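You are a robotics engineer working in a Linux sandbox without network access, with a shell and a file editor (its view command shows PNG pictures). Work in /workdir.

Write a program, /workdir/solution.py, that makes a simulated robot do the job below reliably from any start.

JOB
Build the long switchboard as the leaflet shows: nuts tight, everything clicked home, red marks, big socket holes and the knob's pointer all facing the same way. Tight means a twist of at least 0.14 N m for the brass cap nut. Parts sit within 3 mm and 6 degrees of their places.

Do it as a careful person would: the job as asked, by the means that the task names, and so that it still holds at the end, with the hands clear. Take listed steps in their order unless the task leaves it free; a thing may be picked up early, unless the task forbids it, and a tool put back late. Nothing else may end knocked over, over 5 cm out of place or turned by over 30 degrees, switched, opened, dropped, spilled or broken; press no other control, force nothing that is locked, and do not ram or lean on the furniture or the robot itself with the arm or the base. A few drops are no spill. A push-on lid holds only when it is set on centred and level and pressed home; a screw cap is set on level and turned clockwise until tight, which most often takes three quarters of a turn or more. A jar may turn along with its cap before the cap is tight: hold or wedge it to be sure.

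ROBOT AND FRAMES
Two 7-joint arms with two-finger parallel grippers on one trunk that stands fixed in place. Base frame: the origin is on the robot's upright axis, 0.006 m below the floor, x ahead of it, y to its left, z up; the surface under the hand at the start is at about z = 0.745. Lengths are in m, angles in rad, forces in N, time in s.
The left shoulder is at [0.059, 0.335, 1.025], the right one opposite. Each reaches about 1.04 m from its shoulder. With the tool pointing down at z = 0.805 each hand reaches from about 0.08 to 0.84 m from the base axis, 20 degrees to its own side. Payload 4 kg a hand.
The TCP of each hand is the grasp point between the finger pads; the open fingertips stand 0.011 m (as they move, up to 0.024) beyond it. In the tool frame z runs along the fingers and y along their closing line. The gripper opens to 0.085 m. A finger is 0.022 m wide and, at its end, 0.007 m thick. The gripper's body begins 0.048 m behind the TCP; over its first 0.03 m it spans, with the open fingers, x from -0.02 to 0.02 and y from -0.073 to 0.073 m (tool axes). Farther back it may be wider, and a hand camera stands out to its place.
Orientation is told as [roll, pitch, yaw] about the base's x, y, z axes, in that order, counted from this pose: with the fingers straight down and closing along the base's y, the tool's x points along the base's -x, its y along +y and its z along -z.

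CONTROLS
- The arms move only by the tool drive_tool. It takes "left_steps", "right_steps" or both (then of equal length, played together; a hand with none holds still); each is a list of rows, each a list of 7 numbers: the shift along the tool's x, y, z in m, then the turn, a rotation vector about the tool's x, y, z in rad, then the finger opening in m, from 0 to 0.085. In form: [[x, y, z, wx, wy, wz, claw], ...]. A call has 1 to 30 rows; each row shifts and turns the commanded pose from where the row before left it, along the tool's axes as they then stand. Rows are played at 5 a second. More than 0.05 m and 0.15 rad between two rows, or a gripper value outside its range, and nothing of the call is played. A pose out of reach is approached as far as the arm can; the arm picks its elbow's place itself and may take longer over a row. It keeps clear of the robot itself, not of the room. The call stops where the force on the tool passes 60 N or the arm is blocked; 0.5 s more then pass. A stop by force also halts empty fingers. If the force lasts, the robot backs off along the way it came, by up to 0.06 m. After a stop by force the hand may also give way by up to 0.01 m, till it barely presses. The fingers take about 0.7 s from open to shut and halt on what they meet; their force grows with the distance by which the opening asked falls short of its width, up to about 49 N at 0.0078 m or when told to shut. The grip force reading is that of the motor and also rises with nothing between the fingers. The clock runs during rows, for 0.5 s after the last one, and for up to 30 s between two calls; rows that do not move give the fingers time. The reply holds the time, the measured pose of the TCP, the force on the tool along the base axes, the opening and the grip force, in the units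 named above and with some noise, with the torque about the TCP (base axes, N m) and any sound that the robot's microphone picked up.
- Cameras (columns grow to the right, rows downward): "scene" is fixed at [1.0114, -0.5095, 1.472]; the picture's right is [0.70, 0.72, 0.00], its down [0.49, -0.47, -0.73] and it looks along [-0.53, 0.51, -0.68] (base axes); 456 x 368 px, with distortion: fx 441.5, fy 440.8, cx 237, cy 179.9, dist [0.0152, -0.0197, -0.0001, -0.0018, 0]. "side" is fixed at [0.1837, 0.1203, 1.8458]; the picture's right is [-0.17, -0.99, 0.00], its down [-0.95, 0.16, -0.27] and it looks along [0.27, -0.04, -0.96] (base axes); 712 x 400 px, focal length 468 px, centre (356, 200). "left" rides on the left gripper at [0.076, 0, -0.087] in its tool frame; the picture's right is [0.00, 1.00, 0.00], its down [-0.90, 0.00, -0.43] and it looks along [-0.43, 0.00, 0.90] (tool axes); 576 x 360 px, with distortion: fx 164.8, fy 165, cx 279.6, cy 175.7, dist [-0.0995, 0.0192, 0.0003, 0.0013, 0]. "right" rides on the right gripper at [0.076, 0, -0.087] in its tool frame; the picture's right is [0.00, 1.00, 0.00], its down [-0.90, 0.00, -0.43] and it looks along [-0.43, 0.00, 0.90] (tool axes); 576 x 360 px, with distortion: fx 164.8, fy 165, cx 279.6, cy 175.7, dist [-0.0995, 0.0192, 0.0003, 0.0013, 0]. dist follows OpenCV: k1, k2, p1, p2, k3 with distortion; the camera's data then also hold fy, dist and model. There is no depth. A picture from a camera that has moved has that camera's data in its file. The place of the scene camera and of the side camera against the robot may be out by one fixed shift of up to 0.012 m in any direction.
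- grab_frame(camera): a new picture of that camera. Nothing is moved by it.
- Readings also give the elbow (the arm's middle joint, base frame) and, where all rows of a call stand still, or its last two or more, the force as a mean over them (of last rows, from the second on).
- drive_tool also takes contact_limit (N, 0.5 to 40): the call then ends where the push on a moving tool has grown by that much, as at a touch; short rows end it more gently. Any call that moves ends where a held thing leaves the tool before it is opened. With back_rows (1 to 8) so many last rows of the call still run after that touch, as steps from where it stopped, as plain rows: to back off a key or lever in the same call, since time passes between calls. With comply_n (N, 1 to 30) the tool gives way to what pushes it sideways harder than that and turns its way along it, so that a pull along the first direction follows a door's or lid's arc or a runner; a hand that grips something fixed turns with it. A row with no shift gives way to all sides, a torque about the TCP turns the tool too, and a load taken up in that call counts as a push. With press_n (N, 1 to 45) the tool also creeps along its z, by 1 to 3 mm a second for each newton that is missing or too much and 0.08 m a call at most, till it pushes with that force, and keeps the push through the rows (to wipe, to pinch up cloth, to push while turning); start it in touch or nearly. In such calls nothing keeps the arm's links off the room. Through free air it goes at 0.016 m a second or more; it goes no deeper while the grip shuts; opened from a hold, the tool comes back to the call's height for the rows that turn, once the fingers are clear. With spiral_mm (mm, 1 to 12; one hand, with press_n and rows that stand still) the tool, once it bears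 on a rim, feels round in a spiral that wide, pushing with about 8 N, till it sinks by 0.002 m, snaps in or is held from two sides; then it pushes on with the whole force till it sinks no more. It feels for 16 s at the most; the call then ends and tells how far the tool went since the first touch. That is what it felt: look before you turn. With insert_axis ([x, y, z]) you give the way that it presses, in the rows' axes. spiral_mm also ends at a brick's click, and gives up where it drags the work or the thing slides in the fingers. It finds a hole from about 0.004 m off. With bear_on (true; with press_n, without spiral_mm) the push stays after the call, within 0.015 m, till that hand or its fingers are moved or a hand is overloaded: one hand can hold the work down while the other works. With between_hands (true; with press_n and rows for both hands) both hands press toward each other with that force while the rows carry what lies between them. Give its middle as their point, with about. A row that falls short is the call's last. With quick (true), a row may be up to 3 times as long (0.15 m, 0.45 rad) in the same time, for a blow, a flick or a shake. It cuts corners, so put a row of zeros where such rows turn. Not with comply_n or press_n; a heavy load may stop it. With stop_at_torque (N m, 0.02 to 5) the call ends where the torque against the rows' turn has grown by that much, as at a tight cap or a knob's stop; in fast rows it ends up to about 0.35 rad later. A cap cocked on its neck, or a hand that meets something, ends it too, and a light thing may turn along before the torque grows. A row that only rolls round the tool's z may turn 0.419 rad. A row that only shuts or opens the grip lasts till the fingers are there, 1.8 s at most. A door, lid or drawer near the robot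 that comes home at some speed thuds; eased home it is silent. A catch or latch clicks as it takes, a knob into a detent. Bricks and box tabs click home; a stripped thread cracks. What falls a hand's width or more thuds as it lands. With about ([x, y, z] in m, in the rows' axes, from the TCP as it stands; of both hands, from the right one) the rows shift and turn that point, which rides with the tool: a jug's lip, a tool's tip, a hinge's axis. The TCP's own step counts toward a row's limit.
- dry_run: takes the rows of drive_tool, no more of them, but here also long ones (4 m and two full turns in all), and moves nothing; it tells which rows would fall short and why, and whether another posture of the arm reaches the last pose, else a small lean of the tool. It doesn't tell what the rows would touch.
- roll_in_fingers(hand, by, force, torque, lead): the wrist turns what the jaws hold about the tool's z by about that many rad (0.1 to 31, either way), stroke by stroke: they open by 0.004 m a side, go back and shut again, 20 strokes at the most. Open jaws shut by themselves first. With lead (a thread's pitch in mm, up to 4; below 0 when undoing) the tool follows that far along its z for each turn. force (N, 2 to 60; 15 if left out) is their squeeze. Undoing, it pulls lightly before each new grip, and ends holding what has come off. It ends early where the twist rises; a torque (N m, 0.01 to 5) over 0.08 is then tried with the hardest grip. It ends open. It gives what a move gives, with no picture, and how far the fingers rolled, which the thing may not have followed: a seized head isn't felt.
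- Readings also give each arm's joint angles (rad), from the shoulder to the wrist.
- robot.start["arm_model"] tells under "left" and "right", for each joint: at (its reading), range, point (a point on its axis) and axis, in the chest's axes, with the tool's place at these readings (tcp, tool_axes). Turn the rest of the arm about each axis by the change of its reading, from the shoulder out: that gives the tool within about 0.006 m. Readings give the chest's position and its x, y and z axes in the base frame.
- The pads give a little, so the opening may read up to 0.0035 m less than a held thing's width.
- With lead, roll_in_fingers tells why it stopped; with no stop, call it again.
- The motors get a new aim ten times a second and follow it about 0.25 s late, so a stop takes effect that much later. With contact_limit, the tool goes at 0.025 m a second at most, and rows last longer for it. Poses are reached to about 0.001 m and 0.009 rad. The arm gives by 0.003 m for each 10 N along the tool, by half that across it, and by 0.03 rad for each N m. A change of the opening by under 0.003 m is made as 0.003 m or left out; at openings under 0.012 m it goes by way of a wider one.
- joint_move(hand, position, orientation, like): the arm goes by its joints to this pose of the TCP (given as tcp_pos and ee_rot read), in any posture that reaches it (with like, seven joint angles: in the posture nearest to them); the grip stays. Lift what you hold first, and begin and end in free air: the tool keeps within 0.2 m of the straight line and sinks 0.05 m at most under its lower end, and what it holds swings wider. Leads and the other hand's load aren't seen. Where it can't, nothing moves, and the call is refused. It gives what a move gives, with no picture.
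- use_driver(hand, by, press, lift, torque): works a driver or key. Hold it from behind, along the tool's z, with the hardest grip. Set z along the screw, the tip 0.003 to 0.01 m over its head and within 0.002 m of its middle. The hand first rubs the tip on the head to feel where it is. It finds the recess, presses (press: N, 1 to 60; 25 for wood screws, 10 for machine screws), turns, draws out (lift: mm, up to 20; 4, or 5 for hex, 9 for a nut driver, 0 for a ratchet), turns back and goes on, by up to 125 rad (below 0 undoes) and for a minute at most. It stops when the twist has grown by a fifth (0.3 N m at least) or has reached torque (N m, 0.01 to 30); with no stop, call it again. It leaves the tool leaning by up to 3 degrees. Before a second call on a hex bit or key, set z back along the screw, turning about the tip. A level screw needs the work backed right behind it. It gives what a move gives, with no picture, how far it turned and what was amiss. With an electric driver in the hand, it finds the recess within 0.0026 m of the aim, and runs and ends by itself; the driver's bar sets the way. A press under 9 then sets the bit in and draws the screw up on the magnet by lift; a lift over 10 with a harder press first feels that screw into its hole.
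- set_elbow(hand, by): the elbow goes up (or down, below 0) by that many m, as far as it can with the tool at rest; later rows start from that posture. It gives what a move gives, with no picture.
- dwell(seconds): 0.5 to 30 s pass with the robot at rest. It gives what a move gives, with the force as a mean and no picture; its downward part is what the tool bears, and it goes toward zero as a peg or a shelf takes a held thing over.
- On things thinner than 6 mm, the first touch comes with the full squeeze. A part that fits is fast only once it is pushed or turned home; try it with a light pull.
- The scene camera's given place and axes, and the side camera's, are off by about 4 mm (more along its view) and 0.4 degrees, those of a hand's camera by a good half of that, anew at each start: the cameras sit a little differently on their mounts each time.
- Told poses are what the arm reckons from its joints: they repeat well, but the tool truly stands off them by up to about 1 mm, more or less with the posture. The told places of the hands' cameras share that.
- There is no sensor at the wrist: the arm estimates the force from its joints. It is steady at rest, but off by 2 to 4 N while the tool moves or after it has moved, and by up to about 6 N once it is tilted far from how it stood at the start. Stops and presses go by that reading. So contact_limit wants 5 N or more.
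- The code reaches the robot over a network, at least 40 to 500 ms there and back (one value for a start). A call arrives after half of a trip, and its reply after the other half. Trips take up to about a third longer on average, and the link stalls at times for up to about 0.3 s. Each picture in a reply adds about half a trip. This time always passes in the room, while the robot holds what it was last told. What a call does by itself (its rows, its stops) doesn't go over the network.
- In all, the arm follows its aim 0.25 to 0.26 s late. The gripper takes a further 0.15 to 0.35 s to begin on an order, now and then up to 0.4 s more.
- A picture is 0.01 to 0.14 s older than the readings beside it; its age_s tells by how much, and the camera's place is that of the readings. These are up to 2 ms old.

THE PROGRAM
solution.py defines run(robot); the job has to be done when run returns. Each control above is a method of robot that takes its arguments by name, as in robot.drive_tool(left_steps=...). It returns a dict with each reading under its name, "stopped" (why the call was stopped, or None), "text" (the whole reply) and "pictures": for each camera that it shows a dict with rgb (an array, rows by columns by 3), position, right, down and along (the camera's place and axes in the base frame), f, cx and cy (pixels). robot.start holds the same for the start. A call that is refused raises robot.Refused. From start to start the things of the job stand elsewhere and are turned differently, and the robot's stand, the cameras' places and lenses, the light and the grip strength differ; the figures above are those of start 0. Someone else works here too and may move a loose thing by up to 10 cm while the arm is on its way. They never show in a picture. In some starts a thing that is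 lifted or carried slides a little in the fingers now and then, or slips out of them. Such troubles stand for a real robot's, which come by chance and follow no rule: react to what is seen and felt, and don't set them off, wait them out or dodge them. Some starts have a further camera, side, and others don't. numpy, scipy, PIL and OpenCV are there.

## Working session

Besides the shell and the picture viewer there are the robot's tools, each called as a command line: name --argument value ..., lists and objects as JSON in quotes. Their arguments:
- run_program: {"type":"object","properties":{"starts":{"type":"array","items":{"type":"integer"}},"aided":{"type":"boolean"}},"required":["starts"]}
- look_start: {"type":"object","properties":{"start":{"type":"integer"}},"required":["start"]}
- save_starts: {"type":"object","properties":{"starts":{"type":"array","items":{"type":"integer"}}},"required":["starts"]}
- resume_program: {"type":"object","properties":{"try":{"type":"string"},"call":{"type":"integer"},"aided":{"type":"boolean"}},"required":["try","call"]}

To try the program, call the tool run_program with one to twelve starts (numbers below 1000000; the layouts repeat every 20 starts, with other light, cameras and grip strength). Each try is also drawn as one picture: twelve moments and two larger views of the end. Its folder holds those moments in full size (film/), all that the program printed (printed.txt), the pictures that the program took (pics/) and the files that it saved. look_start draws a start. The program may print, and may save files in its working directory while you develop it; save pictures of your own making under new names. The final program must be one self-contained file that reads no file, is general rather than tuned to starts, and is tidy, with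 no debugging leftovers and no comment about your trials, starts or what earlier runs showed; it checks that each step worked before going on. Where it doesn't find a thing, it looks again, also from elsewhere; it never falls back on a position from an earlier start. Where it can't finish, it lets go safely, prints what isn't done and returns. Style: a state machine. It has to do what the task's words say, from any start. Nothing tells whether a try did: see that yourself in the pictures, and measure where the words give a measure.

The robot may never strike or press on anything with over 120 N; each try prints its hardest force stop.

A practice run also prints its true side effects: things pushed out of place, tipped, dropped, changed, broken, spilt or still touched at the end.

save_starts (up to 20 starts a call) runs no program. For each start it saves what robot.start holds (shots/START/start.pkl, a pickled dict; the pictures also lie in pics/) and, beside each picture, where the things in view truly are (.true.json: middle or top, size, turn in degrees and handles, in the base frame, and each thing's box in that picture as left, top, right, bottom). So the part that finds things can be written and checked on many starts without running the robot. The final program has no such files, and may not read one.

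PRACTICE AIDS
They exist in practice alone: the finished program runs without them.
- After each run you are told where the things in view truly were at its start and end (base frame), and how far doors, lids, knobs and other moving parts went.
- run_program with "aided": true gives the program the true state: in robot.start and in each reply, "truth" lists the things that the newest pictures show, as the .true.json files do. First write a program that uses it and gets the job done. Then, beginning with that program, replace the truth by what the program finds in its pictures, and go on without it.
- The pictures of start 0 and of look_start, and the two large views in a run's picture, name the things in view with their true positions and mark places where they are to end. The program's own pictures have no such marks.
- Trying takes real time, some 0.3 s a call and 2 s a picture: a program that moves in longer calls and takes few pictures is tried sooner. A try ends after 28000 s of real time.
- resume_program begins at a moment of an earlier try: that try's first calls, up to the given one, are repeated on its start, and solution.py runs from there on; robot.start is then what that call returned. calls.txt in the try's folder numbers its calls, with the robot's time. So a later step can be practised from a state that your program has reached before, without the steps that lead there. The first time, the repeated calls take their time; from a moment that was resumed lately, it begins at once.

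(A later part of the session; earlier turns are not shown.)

```bash
cd /workdir && cat src/70_builder.py
```

```text
# ---------------------------------------------------------------------------
# The state machine
# ---------------------------------------------------------------------------

MOST_SETBACKS, MOST_STOPOVERS, MOST_INSPECTIONS = 8, 10, 4
POINTER_TOLERANCE = 2.5

# For the left hand, and mirrored for the right: places to look for the kit from, in the base frame,
# and places of the camera in the plate's frame, each with the hand's turn and roll
LOOKOUTS = ((0.5, 0.25), (0.4, 0.4), (0.6, 0.2))
CALIBRATION_VIEWS = ((-0.16, 0.06, 0.17, 90, 0), (-0.02, 0.1, 0.17, 90, 0), (-0.1, 0.08, 0.2, 0, -30),
                     (0.13, 0.04, 0.18, -90, 0))


class State(Enum):
    FIND_KIT = auto()
    CALIBRATE = auto()
    SURVEY = auto()
    INSPECT = auto()
    CHOOSE = auto()
    LOCATE = auto()
    PICK = auto()
    SET_DOWN = auto()
    ALIGN = auto()
    INSERT = auto()
    FASTEN = auto()
    POINT = auto()
    TICK_OFF = auto()
    RECOVER = auto()
    REVISIT = auto()
    FINISH = auto()
    DONE = auto()


@dataclass(eq=False)
class Job:
    """A part to fit: its kind, where its top belongs (mm from the middle of the plate's top), and what it goes on.

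    Once it was left in its seat, seated counts how many more times it is felt for there before it is sought elsewhere.
    """
    kind: str
    x: float
    z: float
    needs: str = "plate"
    stopovers: int = 0
    setbacks: float = 0
    seated: int = 0

    def __str__(self):
        return f"{self.kind} at {self.x:+.0f} mm"


def leaflet():
    """The jobs in the leaflet's order."""
    slot = dict(SLOTS)
    return [Job("plate", 0, 0, "box"), Job("nut", STUD_X, 13.7), Job("nut", -STUD_X, 13.7),
            *(Job(kind, x, FLANGE) for step in ("socket", "switch", "holder", "lamp", "fan")
              for kind, x in SLOTS if kind == step),
            Job("knob", slot["fan"], 22, "fan"), Job("carrier", slot["holder"], 17.3, "holder")]


class Builder:
    """Each state is a method of the same name that returns the next state or raises a Setback."""

    def __init__(self, robot):
        self.rig = Rig(robot)
        self.views = [View(arm.camera, robot.start["pictures"][arm.name], arm.width) for arm in self.rig.arms]
        self.jobs, self.failed = leaflet(), []
        self.plate, self.scale = None, 1.0
        self.bench = self.stock = None
        self.surveys = self.sought_in_vain = 0
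        self.plan = self.hold = None

    def run(self):
        state = State.FIND_KIT
        while state is not State.DONE:
            state = self.step(state)

    def step(self, state):
        try:
            return getattr(self, state.name.lower())()
        except (Setback, ValueError) as setback:
            print(f"{self.job}, {state.name}: {setback}")
            self.job.setbacks += 1
            if isinstance(setback, Astray) and self.job.seated:
                self.job.seated -= 1
            return State.RECOVER if self.job.setbacks < MOST_SETBACKS + 3 else State.FINISH

    # ---- what the states share ----

    @property
    def job(self):
        return self.jobs[0]

    @property
    def arm(self):
        return self.plan.arm

    @property
    def seat(self):
        if self.job.kind == "plate":
            return self.bench.pose(0, 0, PLATE_THICKNESS)
        return self.plate @ Pose(np.array([self.job.x, 0, self.job.z]) * MM * self.scale)

    @property
    def seated_tool(self):
        """Where the tool is when the held part is in its seat, turned the way that was planned."""
        seat = min(equivalent_seats(self.seat, self.job.kind), key=lambda pose: pose.gap(self.plan.goal)[1])
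        return seat @ self.hold.inverse

    def terrain(self, without=None):
        return Terrain(self.bench, self.stock.obstacles(without))

    def best_plan(self, parts):
        fee = 10 + 4 * self.job.stopovers
        plans = [Planner(self.rig.arms, self.terrain(part), part, self.seat, fee).best() for part in parts]
        if not any(plans):
            for arm in self.rig.arms:
                arm.shunned.clear()
            for part in parts:
                self.stock.forget(part)
            raise Setback("there is no way to take it")
        return min(filter(None, plans), key=lambda plan: plan.cost)

    def park(self, arm):
        goal = parking_pose(arm)
        if arm.pose.gap(goal)[0] > 0.02:
            arm.untangle()
            arm.rise_clear()
            arm.opening = WIDE_OPEN
            arm.go(goal, quick=True)

    def make_room_for(self, arm):
        self.park(next(other for other in self.rig.arms if other is not arm))
        arm.untangle()

    def travel(self, arm, goal, opening):
        """Bring an empty hand over everything to a pose, changing its opening on the way."""
        up, *onward = self.terrain().route(arm, goal, np.vstack(hand_clouds(*sorted([arm.opening, opening]))))
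        arm.go(up)
        arm.grip(opening)
        arm.go(*onward, quick=True)
        arm.raise_elbow()

    def look_around(self, arm, point, R):
        """Three close views of a point, with the hand turned about like these axes and another way after a setback."""
        views, heading = [], np.degrees(heading_of(R)) + (0, 45, -45)[int(self.job.setbacks) % 3]
        for tool in viewpoints(arm, self.terrain(), point, heading):
            self.travel(arm, tool, WIDE_OPEN)
            views.append(arm.look())
        return views

    def carry(self, goal):
        cloud = np.vstack([*hand_clouds(*[self.plan.grasp.width] * 2), self.hold(self.plan.part.shape.cloud[::20])])
        self.arm.go(*self.terrain().route(self.arm, goal, cloud))
        self.arm.raise_elbow()
        if not self.arm.holding:
            raise Setback("it slipped out of the fingers")

    def porch(self, tool):
        """From the tool's pose at the seat, the pose in front of the box in which part and seat are both in view."""
        return tool.shifted(self.bench.box.R @ [0, -0.105, 0.04])

    def free_edges(self):
        """The plate's rim and those of its cut-outs that are still empty."""
        fitted = self.stock.fitted if self.stock else []
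        filled = [self.plate.inverse(part.pose.p)[0] / MM / self.scale for part in fitted]
        free = [cutout for cutout, (_, x) in zip(CUTOUTS, SLOTS) if not np.isclose(x, filled, atol=10).any()]
        return sum(free, PLATE_RIM)

    def plate_in(self, views, guess, spread):
        """The plate's pose near a guess, or None."""
        plate, fit = refit(views, guess, self.scale, [(self.free_edges(), BLUE)], spread)
        return plate if fit.share > FAIR_SHARE else None

    def note_plate(self, plate):
        """Once it is on the box, the plate tells where the whole kit has slid to."""
        self.plate, box = plate, self.bench.box
        if self.job.kind != "plate":
            self.bench.box = Pose([*plate.p[:2], box.p[2]], axes_along(box.R[:, 2], plate.R[:, 1]))

    def seek_plate(self, arm):
        """Find the plate where it was last seen, on its battens, on the box, or leaning against its front or back."""
        in_front = [self.bench.pose(*PLATE_ON_BATTENS)]
        in_front += [self.bench.pose(0, -38, 2) @ Pose(R=spin(X, tilt)) for tilt in (0, 25, 35, 45, 55, 65)]
        behind = [self.bench.pose(*spin(X, tilt) @ Y * 38 + [0, 37, TABLE_TOP + 2]) @ Pose(R=spin(X, -tilt))
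                  for tilt in (0, 15, 30, 45, 60)]
        finds = {}
        arm.rise_clear()
        for height, (y, planes, rests) in product((0.17, 0.27), ((-0.05, in_front, []), (0.06, behind, behind))):
            views = []
            for x in (-0.14, -0.03):
                arm.go(camera_over(arm, self.bench.box, [x * arm.side, y, height], 180 + 90 * arm.side),
                       quick=True, exact=False)
                views.append(arm.look())
            guesses = [self.plate, *rests] + [spot_plate(view, plane) for view in views for plane in planes]
            plate, fit = likeliest_plate(views, guesses, self.scale, self.free_edges())
            finds[fit.share] = plate
            if fit.share > CLEAR_SHARE:
                break
        if max(finds) <= FAIR_SHARE:
            raise Setback("the plate is not in sight")
        self.note_plate(finds[max(finds)])

    def check_plate(self):
        self.seek_plate(self.arm)
        holes = np.outer([-STUD_X, STUD_X], X) * MM * self.scale
        if np.linalg.norm(self.plate(holes) - self.seat(holes), axis=1).max() > 6 * MM:
            raise Astray("it does not lie flat on the box")
        self.plate = self.seat
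        self.bench.mount_plate()

    def click_home(self):
        """Press until it clicks; a part that clicked on its way in must be felt to lie flush."""
        opening = ON_FLANGE_ENDS if self.job.kind in CUTOUT_SIZE else SHUT
        axes = centring_axes if self.job.kind == "knob" else touching_axes
        if not press_home(self.arm, self.seat, opening, axes, (0.18, 0.28, 0.1)[int(self.job.setbacks) % 3]):
            if not self.rig.clicks or height_over_seat(self.arm, self.seat, self.plate, opening) > 0.7 * MM:
                raise Setback("it did not click home")

    # ---- the states ----

    def find_kit(self):
        """Find the plate in the views at hand, or else from high above, and get its rough pose and size."""
        views, self.views = self.views, []
        if not plate_on_table(views):
            x, y = LOOKOUTS[int(self.job.setbacks) % len(LOOKOUTS)]
            self.rig.go({arm: Pose([x, y * arm.side, TABLE_HEIGHT + 0.3], pointing_down(180)) for arm in self.rig.arms})
            views = [arm.look() for arm in self.rig.arms]
        if not (guess := plate_on_table(views)):
            raise Setback("the kit is not in sight")
        self.rig.table = guess
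        self.rig.go({arm: camera_over(arm, guess, [-0.25 * arm.side, 0.03, 0.28], 180) for arm in self.rig.arms},
                    quick=True, exact=False)
        views += [arm.look() for arm in self.rig.arms]
        self.plate, self.scale, _ = calibrate(views, plate_on_table(views), 1.0, PLATE_RIM, (10, 10, 6, 4, 2))
        return State.CALIBRATE

    def calibrate(self):
        """Find how the cameras sit on the hands by looking at the plate and by touching it; then find the box."""
        views = []
        for arm in self.rig.arms:
            self.make_room_for(arm)
            for x, y, z, turned, roll in CALIBRATION_VIEWS:
                arm.go(camera_over(arm, self.plate, [x * arm.side, y, z], 180 + turned * arm.side, roll * arm.side),
                       quick=True, exact=False)
                views.append(arm.look())
        plate, scale, _ = calibrate(views, self.plate, self.scale, PLATE_RIM, (7, 7, 4, 2))
        self.plate, self.scale, fit = calibrate(views, plate, scale, PLATE_EDGES, (2, 1.5, 1.5))
        if fit.share < 0.5:
            raise Setback("the pictures of it do not agree")
        self.rig.table = box = self.plate @ Pose(-PLATE_ON_BATTENS * MM * self.scale)
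        for arm in reversed(self.rig.arms):
            self.make_room_for(arm)
            batten = Pose(X * -BATTEN_X * arm.side * MM * self.scale)
            arm.go(Pose(self.plate(batten.p) + Z * 0.08, touching_axes(arm, self.plate @ batten)), quick=True)
            self.plate = self.plate_in([arm.look()], self.plate, SLIGHTLY)
            if not self.plate:
                raise Setback("it is not where it was")
            height = touch(arm, self.plate @ batten, BESIDE_CUTOUTS, below=0.007)
            rise(arm, 0.07)
            if abs(height) > 6 * MM:
                raise Setback("touch and sight do not agree")
            arm.camera.mount = arm.camera.mount.shifted(-Z * height)
        box, fit = refit(views, box, self.scale, [(BOX_EDGES, ORANGE)], SLIGHTLY)
        if fit.share < 0.25:
            raise Setback("the box is not in sight")
        self.bench = Bench(box, self.scale)
        self.stock = Stock(self.bench, [job.kind for job in self.jobs[1:]])
        return State.SURVEY

    def survey(self):
        """Sweep both cameras over the bench, along another zigzag each time."""
        views = []
        for arm in self.rig.arms:
            self.park(arm)
        for step in range(9):
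            x, y = step / 16 - 0.25, (-0.13, 0.01)[(step + self.surveys) % 2]
            z = 0.125 if self.job.kind == "plate" else 0.155
            self.rig.go({arm: camera_over(arm, self.bench.box, [x - 0.28 * arm.side, y, z], 180 + 90 * arm.side)
                         for arm in self.rig.arms}, quick=True, exact=False)
            views += [arm.look() for arm in self.rig.arms]
        if not self.surveys:
            self.bench.balance(views)
            self.bench.chart_surroundings(views)
        self.stock.update(views)
        self.surveys, self.sought_in_vain = self.surveys + 1, self.stock.missing
        return State.INSPECT if self.stock.missing else State.CHOOSE

    def inspect(self):
        """While parts are missing, look closely at what the survey saw but did not make out."""
        things = self.stock.unexplained
        for _ in range(MOST_INSPECTIONS):
            if not things or not self.stock.missing:
                break
            spot = things[0].centre
            arm = min(self.rig.arms, key=lambda arm: np.linalg.norm(arm.shoulder - spot))
            self.make_room_for(arm)
            self.stock.update(self.look_around(arm, spot, pointing_down(180)), spot)
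            self.sought_in_vain = self.stock.missing
            things = [thing for thing in things + self.stock.unexplained if np.linalg.norm(thing.centre - spot) > 0.03]
        return State.CHOOSE

    def choose(self):
        while self.jobs and (self.job.setbacks >= MOST_SETBACKS or self.job.stopovers >= MOST_STOPOVERS
                             or self.job.needs in [job.kind for job in self.failed]):
            self.failed.append(self.jobs.pop(0))
        if not self.jobs:
            return State.FINISH
        plate = Part(self.stock.shapes["plate"], self.plate)
        parts = [part for part in [plate, *self.stock.loose] if part.kind == self.job.kind]
        if not parts or self.stock.missing > self.sought_in_vain:
            self.job.setbacks += 2 * (not parts)
            return State.SURVEY
        self.plan = self.best_plan(parts)
        return State.LOCATE

    def locate(self):
        """Look closely at the chosen part and plan anew for how it lies now."""
        arm, part = self.arm, self.plan.part
        self.make_room_for(arm)
        if part.kind == "plate" or self.job.setbacks >= 1:
            self.seek_plate(arm)
        if part.kind == "plate":
            self.plan = self.best_plan([Part(part.shape, self.plate)])
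            return State.PICK
        views = self.look_around(arm, part.centre, self.plan.pick.R)
        self.stock.forget(part)
        others = self.stock.loose
        self.stock.update(views, part.centre)
        found = [seen for seen in self.stock.loose if seen not in others and seen.kind == self.job.kind
                 and np.linalg.norm(seen.centre - part.centre) < 0.03]
        if not found:
            self.job.setbacks += 1
            return State.CHOOSE
        self.plan = self.best_plan(found)
        if np.linalg.norm(self.plan.part.centre - part.centre) > 12 * MM and self.job.setbacks < MOST_SETBACKS:
            self.job.setbacks += 0.3
            return State.LOCATE
        return State.PICK

    def pick(self):
        arm, plan = self.arm, self.plan
        self.make_room_for(arm)
        onward = [self.porch(plan.place)] * plan.fits + [plan.place.shifted(Z * 0.04), plan.place]
        beyond_reach = arm.first_out_of_reach([backed_off(plan.pick), plan.pick, plan.pick.shifted(Z * 0.05), *onward])
        if beyond_reach:
            arm.shunned.append(min(plan.pick, plan.place, key=beyond_reach.gap))
            self.job.setbacks += 0.2
            self.plan = self.best_plan([plan.part])
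            return State.PICK if self.job.setbacks < MOST_SETBACKS else State.CHOOSE
        self.travel(arm, backed_off(plan.pick), plan.grasp.opening)
        self.hold = take(arm, plan)
        self.stock.forget(plan.part)
        return State.ALIGN if plan.fits else State.SET_DOWN

    def set_down(self):
        tool = self.plan.goal @ self.hold.inverse
        self.carry(tool.shifted(Z * 0.012))
        put_down(self.arm, tool, self.plan.grasp.opening)
        self.leave_at(self.plan.goal)
        self.job.stopovers += 1
        return State.CHOOSE

    def leave_at(self, pose):
        """Note that the part is out of the hand and about where it must be."""
        self.plan, self.hold = replace(self.plan, part=replace(self.plan.part, pose=pose)), None
        if self.job.kind == "plate":
            self.plate = pose
        else:
            self.stock.expect(self.plan.part)

    def align(self):
        """From in front of the box, see where the seat is now."""
        self.carry(self.porch(self.seated_tool))
        view = self.arm.look()
        if self.job.kind == "plate":
            held, _ = refit([view], view.tool @ self.hold, self.scale, [(PLATE_EDGES, BLUE)], SLIGHTLY)
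            self.hold = view.tool.inverse @ held
            self.bench.box, _ = refit([view], self.bench.box, self.scale, [(BOX_EDGES, ORANGE)], SIDEWAYS)
            return State.INSERT
        plate = self.plate_in([view], self.plate, SIDEWAYS)
        if plate and plate.gap(self.plate)[0] < 3.5 * MM:
            self.note_plate(self.plate.toward(plate, 0.6))
        else:
            self.seek_plate(self.arm)
        return State.INSERT

    def insert(self):
        tool = self.seated_tool
        self.carry(tool.shifted(Z * 0.022))
        self.rig.clicks = 0
        slide_in(self.arm, tool, ON_THE_RIM[self.job.kind] * MM)
        self.leave_at(tool @ self.hold)
        self.job.seated = 2
        let_go(self.arm, tool, self.plan.grasp.opening)
        return State.FASTEN

    def fasten(self):
        if self.job.kind == "plate":
            self.check_plate()
        elif self.job.kind == "nut":
            screw_tight(self.arm, self.seat, self.plate, self.plan.grasp.width)
        else:
            self.click_home()
        return State.POINT if self.job.kind == "knob" else State.TICK_OFF

    def point(self):
        """Look where the knob points, and turn it until it faces the way of the red marks."""
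        arm, seat, width = self.arm, self.seat, self.plan.grasp.width
        above = fingertips_on(seat.p + Z * HOVER, touching_axes(arm, seat), width)
        for _ in range(5):
            degrees = pointer_turn(self.look_around(arm, seat.p, above.R), replace(self.plan.part, pose=seat))
            if degrees is None:
                raise Astray("its pointer is not in sight")
            if abs(degrees) < POINTER_TOLERANCE:
                return State.TICK_OFF
            self.travel(arm, above, width + FINGER_ROOM)
            twist(arm, seat, width, -np.clip(degrees, -60, 60))
        raise Setback("it does not turn with the fingers")

    def tick_off(self):
        if self.jobs.pop(0).kind != "plate":
            self.stock.note_fitted(self.plan.part)
        for arm in self.rig.arms:
            arm.shunned.clear()
        return State.CHOOSE

    def recover(self):
        """Put back what is held, get the hand clear, and look where the part has got to."""
        if not self.stock:
            for arm in self.rig.arms:
                self.park(arm)
                arm.camera.mount = arm.camera.told_mount
            return State.FIND_KIT
        if not self.plan:
            return State.CHOOSE
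        arm = self.arm
        arm.drive(arm.rest(4))
        if self.hold and arm.holding:
            self.plan = replace(self.plan, goal=self.plan.part.pose)
            return State.SET_DOWN
        if self.hold:
            fallen = arm.pose @ self.hold
            spot = self.bench.local(fallen(self.plan.part.shape.centre))
            self.leave_at(fallen.shifted(Z * (self.bench.height[cells_under(spot)] + 10 - spot[2]) * MM))
        arm.grip(max(arm.opening, self.plan.grasp.opening))
        arm.go(backed_off(arm.pose), exact=False)
        if self.job.setbacks >= MOST_SETBACKS:
            return State.CHOOSE
        if self.job.seated:
            return State.REVISIT
        return State.LOCATE if self.job.kind == "plate" or self.plan.part in self.stock.loose else State.CHOOSE

    def revisit(self):
        """See whether the plate has shifted, and come back over the part that was left in its seat."""
        self.seek_plate(self.arm)
        self.travel(self.arm, backed_off(self.plan.place), self.plan.grasp.opening)
        return State.FASTEN

    def finish(self):
        for arm in self.rig.arms:
            try:
                if arm.holding:
                    put_down(arm, arm.aim.shifted(-Z * 0.085), self.plan.grasp.opening)
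                self.park(arm)
            except Setback as setback:
                print(f"The {arm.name} hand is not parked: {setback}")
        undone = self.failed + self.jobs
        print(f"Not done: {', '.join(map(str, undone))}." if undone else "The switchboard is built.")
        return State.DONE


def run(robot):
    Builder(robot).run()
```

```bash
cd /workdir && cat src/60_skills.py src/50_stock.py
```

```text
# ---------------------------------------------------------------------------
# What one arm can do
# ---------------------------------------------------------------------------

SHUT, ON_FLANGE_ENDS, BESIDE_CUTOUTS, BESIDE_FLANGES = 0.0, 0.036, 0.05, 0.061
SURELY_ENTERED, LOOSELY_SEATED = 4.5 * MM, 8.5 * MM
NUT_TORQUE, NUT_PITCH = 0.28, 0.8
FINGER_ROOM, TWISTING_DEPTH, TWISTING_SQUEEZE = 12 * MM, 7.5 * MM, 6 * MM

# A held part that stays so many mm above its seat has landed on the rim
ON_THE_RIM = dict(plate=9, nut=8, knob=8, carrier=9, switch=9.5, socket=9.5, holder=12, lamp=12, fan=12)

# Where a part lies in the tool frame in the three pictures that fix its pose
PART_IN_VIEWS = np.array([[0.1, 0.09, 0.055], [0.1, -0.09, 0.055], [-0.015, 0, 0.055]])


def parking_pose(arm):
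    return arm.within_reach(Pose([0.4, 0.52 * arm.side, TABLE_HEIGHT + 0.22], pointing_down(180)))


def camera_over(arm, frame, point, heading, roll=0):
    """The reachable tool pose that brings the camera nearest to a point of the plate's or the box's frame."""
    R = frame.R @ pointing_down(heading + 90) @ spin(X, roll)
    return arm.within_reach(Pose(frame(point) - R @ CAMERA_ON_TOOL, R))


def viewpoints(arm, terrain, point, heading):
    """Poses near a heading from which the arm sees a point from three sides; they lean where it is far or very near."""
    hinge, cloud = unit(np.cross(point - arm.shoulder, Z)), np.vstack(hand_clouds(WIDE_OPEN, WIDE_OPEN))
    choices = []
    for turned, lean in product(range(-90, 91, 30), range(-30, 31, 10)):
        R = spin(hinge, lean) @ pointing_down(heading + turned)
        ideal = [Pose(point - R @ offset, R) for offset in PART_IN_VIEWS]
        tools = [arm.within_reach(tool.shifted(Z * terrain.lift_needed(tool, cloud))) for tool in ideal]
        astray = sum(tool.gap(other)[0] for tool, other in zip(tools, ideal))
        wound = max(abs(arm.winding(tool.p, R)[1]) for tool in tools)
        choices.append((astray / 0.015 + abs(turned) / 30 + abs(lean) / 8 + 30 * ramp(wound, 2, 3), tools))
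    return min(choices, key=lambda choice: choice[0])[1]


def fingertips_on(point, R, opening):
    """The pose with these axes in which the lowest part of the fingertips is around a point."""
    pads = hand_clouds(opening, opening)[0] @ R.T
    lowest = pads[pads[:, 2] < pads[:, 2].min() + 0.5 * MM].mean(0)
    return Pose(point - lowest + R[:, 1] * (lowest @ R[:, 1]), R)


def touching_axes(arm, spot):
    """The easiest tool axes for touching a spot of the plate with the fingers spread across it."""
    pitches = np.arange(-30, 31, 5)
    axes = np.array([spot.R @ pointing_down(heading, pitch) for heading in (0, 180) for pitch in pitches])
    costs = arm.strain(Pose(spot.p - 0.02 * axes[..., 2], axes)) + np.abs(np.tile(pitches, 2)) / 3
    return axes[np.argmin(costs - axes[..., 0] @ arm.aim.R[:, 0])]


def centring_axes(arm, spot):
    """Tool axes for pressing on something round without spinning it.

    The tips bear with their corners, and the two corners lie along the arm's outward thrust.
    """
    axes = np.array([pointing_down(heading, pitch) for heading in range(0, 360, 10) for pitch in (-25, -12, 12, 25)])
    outward = unit((spot.p - arm.shoulder) * [1, 1, 0])
    return axes[np.argmin(arm.strain(Pose(spot.p - 0.02 * axes[..., 2], axes)) + 8 * np.abs(axes[..., 0] @ outward))]


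def touch(arm, spot, opening, axes=touching_axes, above=0.014, below=0.004):
    """Feel down with the fingertips; tells how far above the spot they meet something."""
    level = fingertips_on(spot.p, axes(arm, spot), opening)
    arm.grip(opening)
    arm.go(level.shifted(Z * above))
    if not arm.feel(level.shifted(-Z * (below + 6 * GIVE_PER_NEWTON))):
        raise Astray("the fingertips met nothing")
    return arm.pose.p[2] - level.p[2]


def rise(arm, by=0.015):
    arm.go(arm.aim.shifted(Z * by))


def height_over_seat(arm, seat, plate, opening):
    """How far a part stands above its seat, felt against the plate beside it."""
    part = touch(arm, seat, opening)
    rise(arm)
    beside = touch(arm, seat.shifted(-Z * plate.inverse(seat.p)[2]), BESIDE_FLANGES)
    rise(arm, 0.045)
    return part - beside


def take(arm, plan):
    """Close on the part from the hovering pose and ease it off its bed; gives its pose in the tool frame."""
    grasp = plan.grasp
    swing = fingertip(grasp.width) - fingertip(grasp.opening)
    deepest = backed_off(plan.pick, -swing - 1.5 * MM)
    arm.feel(deepest)
    short = max((deepest.p - arm.pose.p) @ deepest.R[:, 2], 0)
    trouble = short > 5.5 * MM and "the fingers met something on their way in"
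    if not trouble:
        arm.go(backed_off(deepest, short + swing + 0.3 * MM), exact=False)
        arm.grip(SHUT)
        if abs(arm.width - grasp.width) > 3 * MM + max(grasp.opening - grasp.width - 10 * MM, 0):
            trouble = f"the fingers closed to {arm.width / MM:.0f} mm instead of {grasp.width / MM:.0f} mm"
        elif arm.feel(arm.aim.shifted(Z * 0.015), 5 * MM, 10.0):
            trouble = "the part did not come free"
    if trouble:
        arm.grip(grasp.opening)
        arm.shunned.append(plan.pick)
        raise Setback(trouble)
    return grasp.tool.inverse.shifted(Z * (short - MM))


def let_go(arm, tool, opening):
    """Open the fingers and draw back, first centring them over a pose so that neither drags the part along."""
    arm.grip(opening)
    centred = tool.shifted(Z * (arm.pose.p[2] - tool.p[2]))
    if np.greater(arm.pose.gap(centred), AIM_TOLERANCE).any():
        arm.go(centred, exact=False)
    arm.go(backed_off(arm.aim), exact=False)


def put_down(arm, tool, opening):
    """Lower the held part from just above a pose until it bears, and let go."""
    arm.feel(tool.shifted(-Z * 2 * MM))
    let_go(arm, tool, opening)


def slide_in(arm, tool, on_the_rim):
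    """Lower the held part into its seat, feeling round for the way in where it lands on the rim."""
    arm.feel(tool.shifted(Z * MM))
    for width, height in ((3, SURELY_ENTERED), (4, on_the_rim), (6, on_the_rim)):
        if arm.pose.p[2] - tool.p[2] > height:
            arm.press(9, spiral_mm=width)
            arm.ease(9)
    if arm.pose.p[2] - tool.p[2] > on_the_rim:
        raise Setback("it did not enter its seat")


def press_home(arm, seat, opening, axes, slant):
    """Press a part that sits loosely in its seat with the fingertips; tells whether it clicked.

    The arm thrusts outward as it yields, so the push is slanted toward the shoulder.
    """
    if not -2.5 * MM < touch(arm, seat, opening, axes) < LOOSELY_SEATED:
        raise Astray("it is not in its seat")
    way, clicks = -Z - slant * unit((seat.p - arm.shoulder) * [1, 1, 0]), arm.rig.clicks
    for force in (25, 35, 45, 52):
        arm.press(force, way)
        if arm.rig.clicks > clicks:
            break
    arm.ease(force, way)
    rise(arm)
    return arm.rig.clicks > clicks


def twist(arm, seat, width, degrees):
    """Turn a mounted knob or nut, in a grip that slips at about twice the twist that a nut needs."""
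    across = seat.inverse @ fingertips_on(seat.p - Z * TWISTING_DEPTH, touching_axes(arm, seat), width)
    first, last = (seat @ Pose(R=spin(Z, share * degrees)) @ across for share in (-0.5, 0.5))
    arm.go(first.shifted(Z * HOVER))
    arm.feel(first)
    arm.grip(width - TWISTING_SQUEEZE)
    if abs(arm.width - width) > 3 * MM:
        raise Setback("the fingers did not close on it")
    arm.drive(arm.rows([last], swing=0.04) + arm.rest(2))
    arm.grip(width + FINGER_ROOM)
    rise(arm, HOVER)


def screw_tight(arm, seat, plate, width):
    """Roll a nut down its stud until the twist rises; as that reading is rough, turn on until the fingers slip."""
    if not -2 * MM < touch(arm, seat, SHUT) < LOOSELY_SEATED:
        raise Astray("it is not on its stud")
    rise(arm, 0.005)
    for _ in range(6):
        arm.grip(width + FINGER_ROOM)
        upright = pointing_down(np.degrees(heading_of(arm.pose.R)))
        arm.go(fingertips_on(seat.p - Z * TWISTING_DEPTH, upright, width))
        reply = arm.rig.call("roll_in_fingers", hand=arm.name, by=20.0, force=15.0, torque=NUT_TORQUE, lead=NUT_PITCH)
        arm.aim, arm.opening = arm.pose, arm.width
        if "shut on nothing" in str(reply["stopped"]):
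            raise Astray("it fell off its stud")
        if "rose to the torque" in str(reply["stopped"]):
            break
    else:
        raise Setback("it did not get tight")
    arm.grip(width + FINGER_ROOM)
    rise(arm, HOVER)
    twist(arm, seat, width, -45)
    if height_over_seat(arm, seat, plate, SHUT) > 1.5 * MM:
        raise Setback("it jammed before it was down")


# ---------------------------------------------------------------------------
# Keeping stock of the parts
# ---------------------------------------------------------------------------

LEAST_SCORE = dict(switch=280, lamp=280, holder=280, socket=600, fan=600, knob=220, nut=160, carrier=250)
WORTH_A_LOOK = 0.6
CABLE_THICKNESS = 14
KIT_REACH = 480


def round_window(size):
    return cv2.getStructuringElement(cv2.MORPH_ELLIPSE, (size, size))


def credibility(part):
    return part.score / LEAST_SCORE[part.kind]


class Stock:
    """What is known of the parts: a find is a patch on the bench, with its best reading as each kind."""

    def __init__(self, bench, wanted):
        self.bench, self.wanted = bench, wanted
        self.shapes = {kind: Shape(kind, bench.scale) for kind in SOLIDS}
        self.finds, self.fitted = [], []
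        self.cables = np.zeros(bench.height[::2, ::2].shape, np.uint8)

    @property
    def loose(self):
        """The readings of the finds that agree best with what the kit still holds."""
        wanted = list(self.wanted)
        for part in self.fitted:
            wanted.remove(part.kind)
        merit = np.array([[max(find[kind].score - LEAST_SCORE[kind], 0) if kind in find else 0 for kind in wanted]
                          for find in self.finds]).reshape(len(self.finds), len(wanted))
        return [self.finds[i][wanted[j]] for i, j in zip(*linear_sum_assignment(merit, True)) if merit[i, j] > 0]

    @property
    def missing(self):
        return len(self.wanted) - len(self.fitted) - len(self.loose)

    @property
    def unexplained(self):
        """The best reading of each find that passes for none of the parts, the most credible first."""
        loose = self.loose
        spare = [find.values() for find in self.finds if find and not any(part in loose for part in find.values())]
        return sorted((max(parts, key=credibility) for parts in spare), key=credibility, reverse=True)

    def expect(self, part):
        self.finds.append({part.kind: part})

    def forget(self, part):
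        self.finds = [find for find in self.finds if part not in find.values()]

    def footprint(self, part, cell):
        return hull((self.bench.local(part.corners)[:, :2] - MAP_LOW) / cell)

    def patches(self, views):
        """Maps in cells of 2 mm: where the views agree on something pale, brassy or either, and what they cover."""
        ground = ndimage.grey_opening(self.bench.height[::2, ::2], 9)
        looks = [np.dstack([paints[some].max(0) for some in ([SLANT, RED], [BRASS], [WHITE, BRASS])])
                 for paints in map(self.bench.evidence, views)]
        agreed = False
        for height in (9, 20):
            grid = self.bench.world(map_grid(2, ground + height)).astype(np.float32)
            total, weights = 0, 2.0
            for view, look in zip(views, looks):
                pixels, way = view.project(grid), np.float32(view.eye.p) - grid
                weight = way[..., 2] ** 2 / np.sum(way ** 2, -1) ** 2 * sample(view.clear, pixels)
                total, weights = total + weight[..., None] * sample(look, pixels), weights + weight
            agreed |= cv2.GaussianBlur(total / weights[..., None], (0, 0), 1) > 130
        return *np.moveaxis(agreed, 2, 0), weights > 12, self.bench.world(map_grid(2, ground + 12))

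    def update(self, views, near=None, radius=0.14):
        """Read every patch that no known part explains, and forget the parts that are not where they were."""
        pale, brassy, either, covered, points = self.patches(views)
        labels, _ = ndimage.label(cv2.dilate(np.uint8(brassy), round_window(3)))
        for label, box in enumerate(ndimage.find_objects(labels), 1):
            if near is None and max(labels[box].shape) > 35:
                self.cables[labels == label] = 1
        covered &= self.bench.surface[::2, ::2] != OTHER
        covered &= (np.abs(map_grid(2)[..., :2] - [0, -50]) < [580, 270]).all(2)
        if near is not None:
            covered &= np.linalg.norm((points - near)[..., :2], axis=-1) < radius
        patches = cv2.morphologyEx(np.uint8(pale | either & (self.cables == 0)), cv2.MORPH_OPEN, round_window(5))
        for part in self.loose:
            under = cv2.fillConvexPoly(0 * patches, self.footprint(part, 2), 1) > 0
            if covered[under].all() and patches[under].mean() < 0.25:
                self.forget(part)
        known = self.loose
        self.finds = [find for find in self.finds if any(part in known for part in find.values())]
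        known += self.fitted
        if near is not None:
            known += self.read(views, near, known)
        patches *= covered
        for _ in range(30):
            for part in known:
                patches &= 1 - cv2.dilate(cv2.fillConvexPoly(0 * patches, self.footprint(part, 2), 1), round_window(9))
            density = cv2.GaussianBlur(np.float32(patches), (0, 0), 5) * patches
            if density.max() < 0.17:
                break
            peak = np.unravel_index(density.argmax(), density.shape)
            labels, point = ndimage.label(patches)[0], points[peak]
            for _ in range(3):
                patch = (labels == labels[peak]) & (np.linalg.norm((points - point)[..., :2], axis=-1) < 0.032)
                point = points[patch].mean(0)
            patches[patch & (np.linalg.norm(points - points[peak], axis=-1) < 0.02)] = 0
            known += self.read(views, point, known)

    def read(self, views, point, known):
        """Note the readings of what lies at a point; gives a list with the best credible one, if any."""
        others = [part for part in known if np.linalg.norm(part.centre - point) < 0.09]
        views = best_views(self.bench, views, point, 4)
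        if len(views) < 2:
            return []
        crops = [Crop(self.bench, view, point, others) for view in views]
        matchers = [Matcher(self.bench, crops, shape) for kind, shape in self.shapes.items() if kind in RESTS]
        rough = [matcher.rough(point) for matcher in matchers]
        parts = [matcher.exact(p, R) for matcher, (p, R, score) in zip(matchers, rough)
                 if score > 0.35 * max(own[2] for own in rough)]
        for part in parts:
            part.score -= 2 * max(abs(self.bench.local(point)[0]) - KIT_REACH, 0)
            if part.kind == "nut":
                part.score -= min(np.median([crop.gold_beyond(part) for crop in crops]), 110)
            elif part.kind == "knob":
                part.pose = along_pointer(views, part)
        self.finds.append({part.kind: part for part in parts if credibility(part) > WORTH_A_LOOK})
        return sorted((part for part in parts if credibility(part) > 1), key=lambda part: part.score)[-1:]

    def stamp(self, part, height):
        points = self.bench.local(part.pose(part.shape.cloud))
        np.maximum.at(height, cells_under(points), points[:, 2])

    def note_fitted(self, part):
        self.forget(part)
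        self.fitted.append(part)
        self.stamp(part, self.bench.floor)

    def obstacles(self, without=None):
        """The bench's height map with the cables and the parts on it."""
        height = self.bench.height + CABLE_THICKNESS * np.kron(self.cables, np.ones((2, 2), np.uint8))
        for part in self.loose + self.fitted:
            if part is not without:
                self.stamp(part, height)
        return height
```

```bash
cd /workdir && cat runs/050_start251/printed.txt; sed -n 470,600p runs/050_start251/calls.txt | cut -c1-220; ls runs/050_start251; cat dev/replay.py
```

```text
switch at +0 mm, INSERT: it slipped out of the fingers
switch at +0 mm, ALIGN: the plate is not in sight
switch at +0 mm, ALIGN: the plate is not in sight
switch at +0 mm, ALIGN: the plate is not in sight
switch at +0 mm, ALIGN: the plate is not in sight
switch at +0 mm, PICK: the fingers met something on their way in
switch at +0 mm, PICK: the fingers met something on their way in
switch at +0 mm, PICK: the fingers met something on their way in
switch at +22 mm, PICK: the fingers met something on their way in
switch at +22 mm, PICK: the fingers met something on their way in
switch at +22 mm, PICK: the fingers met something on their way in
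switch at +22 mm, PICK: the fingers met something on their way in
switch at +22 mm, PICK: the fingers met something on their way in
switch at +22 mm, PICK: the fingers met something on their way in
switch at +22 mm, PICK: the fingers met something on their way in
switch at +22 mm, ALIGN: it slipped out of the fingers
switch at +90 mm, CHOOSE: there is no way to take it
switch at +90 mm, CHOOSE: there is no way to take it
switch at +90 mm, CHOOSE: there is no way to take it
switch at +90 mm, CHOOSE: there is no way to take it
switch at +90 mm, CHOOSE: there is no way to take it
switch at +90 mm, CHOOSE: there is no way to take it
switch at +90 mm, CHOOSE: there is no way to take it
switch at +90 mm, CHOOSE: there is no way to take it
holder at -135 mm, INSERT: a pose was out of reach
holder at -135 mm, PICK: the fingers closed to 0 mm instead of 31 mm
holder at -135 mm, PICK: the fingers closed to 0 mm instead of 31 mm
holder at -135 mm, PICK: the fingers closed to 0 mm instead of 31 mm
holder at -135 mm, PICK: the fingers closed to 0 mm instead of 31 mm
holder at -135 mm, PICK: the fingers closed to 0 mm instead of 31 mm
holder at -135 mm, PICK: the fingers met something on their way in
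lamp at -112 mm, PICK: the fingers met something on their way in
lamp at -112 mm, PICK: the fingers met something on their way in
lamp at -112 mm, PICK: the fingers closed to 0 mm instead of 21 mm
lamp at -112 mm, PICK: the fingers met something on their way in
lamp at -112 mm, PICK: the fingers met something on their way in
lamp at -112 mm, PICK: the fingers closed to 0 mm instead of 21 mm
lamp at -112 mm, PICK: the fingers met something on their way in
fan at +124 mm, INSERT: it did not enter its seat
fan at +124 mm, INSERT: it did not enter its seat
Not done: switch at +0 mm, switch at +22 mm, switch at +90 mm, holder at -135 mm, lamp at -112 mm, fan at +124 mm, knob at +124 mm, carrier at -135 mm.
470 1119.1 s grab_frame
471 1121.0 s drive_tool
472 1122.2 s drive_tool
473 1122.5 s grab_frame
474 1124.5 s drive_tool
475 1125.7 s drive_tool
476 1126.0 s grab_frame
477 1128.2 s dry_run
478 1130.2 s drive_tool
479 1131.8 s drive_tool
480 1133.0 s drive_tool
481 1135.8 s drive_tool
482 1137.0 s drive_tool
483 1138.7 s drive_tool
484 1140.3 s drive_tool
485 1141.6 s drive_tool
486 1143.3 s drive_tool
487 1144.5 s drive_tool
488 1144.8 s grab_frame
489 1146.3 s drive_tool
490 1150.1 s drive_tool
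491 1150.3 s grab_frame
492 1152.0 s drive_tool
493 1152.3 s grab_frame
494 1154.1 s drive_tool
495 1154.3 s grab_frame
496 1155.9 s drive_tool
497 1156.2 s grab_frame
498 1158.4 s drive_tool
499 1158.7 s grab_frame
500 1160.5 s drive_tool
501 1160.7 s grab_frame
502 1163.1 s drive_tool
503 1163.4 s grab_frame
504 1165.7 s drive_tool
505 1165.9 s grab_frame
506 1168.9 s drive_tool
507 1174.6 s drive_tool
508 1176.4 s drive_tool
509 1178.3 s drive_tool
510 1180.1 s drive_tool
511 1182.0 s drive_tool
512 1184.5 s drive_tool
513 1188.2 s drive_tool
514 1188.5 s grab_frame
515 1190.8 s drive_tool
516 1191.1 s grab_frame
517 1193.4 s drive_tool
518 1197.3 s drive_tool
519 1198.5 s drive_tool
520 1198.7 s grab_frame
521 1200.8 s drive_tool
522 1202.2 s drive_tool
523 1202.5 s grab_frame
524 1204.5 s drive_tool
525 1205.7 s drive_tool
526 1205.9 s grab_frame
527 1207.8 s dry_run
528 1209.8 s drive_tool
529 1211.1 s drive_tool
530 1212.3 s drive_tool
531 1215.1 s drive_tool
532 1216.3 s drive_tool
533 1218.2 s drive_tool
534 1219.9 s drive_tool
535 1221.2 s drive_tool
536 1223.0 s drive_tool
537 1224.2 s drive_tool
538 1224.5 s grab_frame
539 1226.0 s drive_tool
540 1229.7 s drive_tool
541 1230.0 s grab_frame
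542 1231.5 s drive_tool
543 1231.8 s grab_frame
544 1234.3 s drive_tool
545 1234.6 s grab_frame
546 1236.9 s drive_tool
547 1237.2 s grab_frame
548 1239.7 s drive_tool
549 1240.0 s grab_frame
550 1241.5 s drive_tool
551 1241.8 s grab_frame
552 1243.4 s drive_tool
553 1243.7 s grab_frame
554 1245.2 s drive_tool
555 1245.5 s grab_frame
556 1247.7 s drive_tool
557 1248.9 s drive_tool
558 1254.5 s drive_tool
559 1256.5 s drive_tool
560 1258.2 s drive_tool
561 1260.0 s drive_tool
562 1262.0 s drive_tool
563 1264.5 s drive_tool
564 1268.4 s drive_tool
565 1268.7 s grab_frame
566 1271.0 s drive_tool
567 1271.2 s grab_frame
568 1274.1 s drive_tool
569 1277.7 s drive_tool
570 1278.8 s drive_tool
571 1279.1 s grab_frame
572 1280.5 s drive_tool
573 1282.2 s drive_tool
574 1283.4 s drive_tool
575 1283.7 s grab_frame
576 1285.1 s drive_tool
577 1286.9 s drive_tool
578 1288.1 s drive_tool
579 1288.4 s grab_frame
580 1290.1 s dry_run
581 1291.9 s drive_tool
582 1293.5 s drive_tool
583 1295.7 s set_elbow
584 1296.9 s drive_tool
585 1299.7 s drive_tool
586 1300.9 s drive_tool
587 1302.8 s drive_tool
588 1304.4 s drive_tool
589 1305.7 s drive_tool
590 1307.2 s drive_tool
591 1308.6 s drive_tool
592 1308.9 s grab_frame
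593 1310.2 s drive_tool
594 1314.0 s drive_tool
595 1314.2 s grab_frame
596 1316.6 s drive_tool
597 1316.9 s grab_frame
598 1319.4 s drive_tool
599 1319.7 s grab_frame
600 1322.0 s drive_tool
calls.txt
film
film.png
pics
printed.txt
solution.py
"""Replay of calibration for plain runs from their pictures: RP(run) -> builder (before the survey), list of views, index of first survey view"""
from off import *
import json
class Pics:
    def __init__(s,run):
        F=sorted(glob.glob(f'/workdir/runs/{run}/pics/*.json'),key=lambda f:int(os.path.basename(f).split('_')[0]))
        s.F=[f for f in F if f.split('_')[-1][:-5] in HANDS]; s.N=[int(os.path.basename(f).split('_')[0]) for f in s.F]; s.H=[f.split('_')[-1][:-5] for f in s.F]
    def pic(s,i): return dict(json.load(open(s.F[i])),rgb=cv2.imread(s.F[i][:-4]+'png')[...,::-1])
    def __call__(s,i,count=1):
        out=[View(s.b.rig.arms[HANDS.index(s.H[k])].camera,s.pic(k),0.085) for k in range(i,i+count)]
        for v,n in zip(out,s.N[i:]): v.n=n
        return out
def RP(run):
    W=Pics(run); st=pickle.load(open('/workdir/runs/047_start23/start.pkl','rb'))
    class R0: start=st
    b=W.b=Builder(R0)
    # the told mount: the same in all starts?
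    for i in (0,1):
        a=b.rig.arms[HANDS.index(W.H[i])]; m=a.camera.told_mount; p=W.pic(i); a.camera=Camera(p,told_camera_pose(p)@m.inverse)
    first=next(i for i in range(12,len(W.H)) if W.H[i:i+18]==['left','right']*9)
    cache=f'/tmp/rp_{run}.pkl'
    if not os.path.exists(cache):
        k=next(i for i in range(first-10,3,-1) if W.H[i:i+8]==['left']*4+['right']*4)
        vs=W(k-4,4); plate,scale,_=calibrate(vs,plate_on_table(vs),1.0,PLATE_RIM,(10,10,6,4,2))
        vs=W(k,8); plate,scale,_=calibrate(vs,plate,scale,PLATE_RIM,(7,7,4,2)); plate,scale,f=calibrate(vs,plate,scale,PLATE_EDGES,(2,1.5,1.5))
        box,g=refit(vs,plate@Pose(-PLATE_ON_BATTENS*MM*scale),scale,[(BOX_EDGES,ORANGE)],SLIGHTLY)
        pickle.dump(([(a.camera.mount.p,a.camera.mount.R) for a in b.rig.arms],(plate.p,plate.R),scale,(box.p,box.R),f.share),open(cache,'wb'))
    M,plate,b.scale,box,b.share=pickle.load(open(cache,'rb'))
    for a,m in zip(b.rig.arms,M): a.camera.mount=Pose(*m)
    b.plate=Pose(*plate); b.bench=Bench(Pose(*box),b.scale); b.rig.table=b.bench.box; b.stock=Stock(b.bench,[j.kind for j in b.jobs[1:]])
    return b,W,first
def ortho(b,views,z=TABLE_TOP,pitch=1):
    pts=b.bench.world(map_grid(pitch,z)); tot=0; ws=1e-9
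    for v in views:
        px=v.project(pts); w=(sample(v.clear,px)*unit(v.eye.p-pts)[...,2]**16)[...,None]; tot=tot+w*sample(v.rgb,px); ws=ws+w
    return np.uint8(tot/ws)
```

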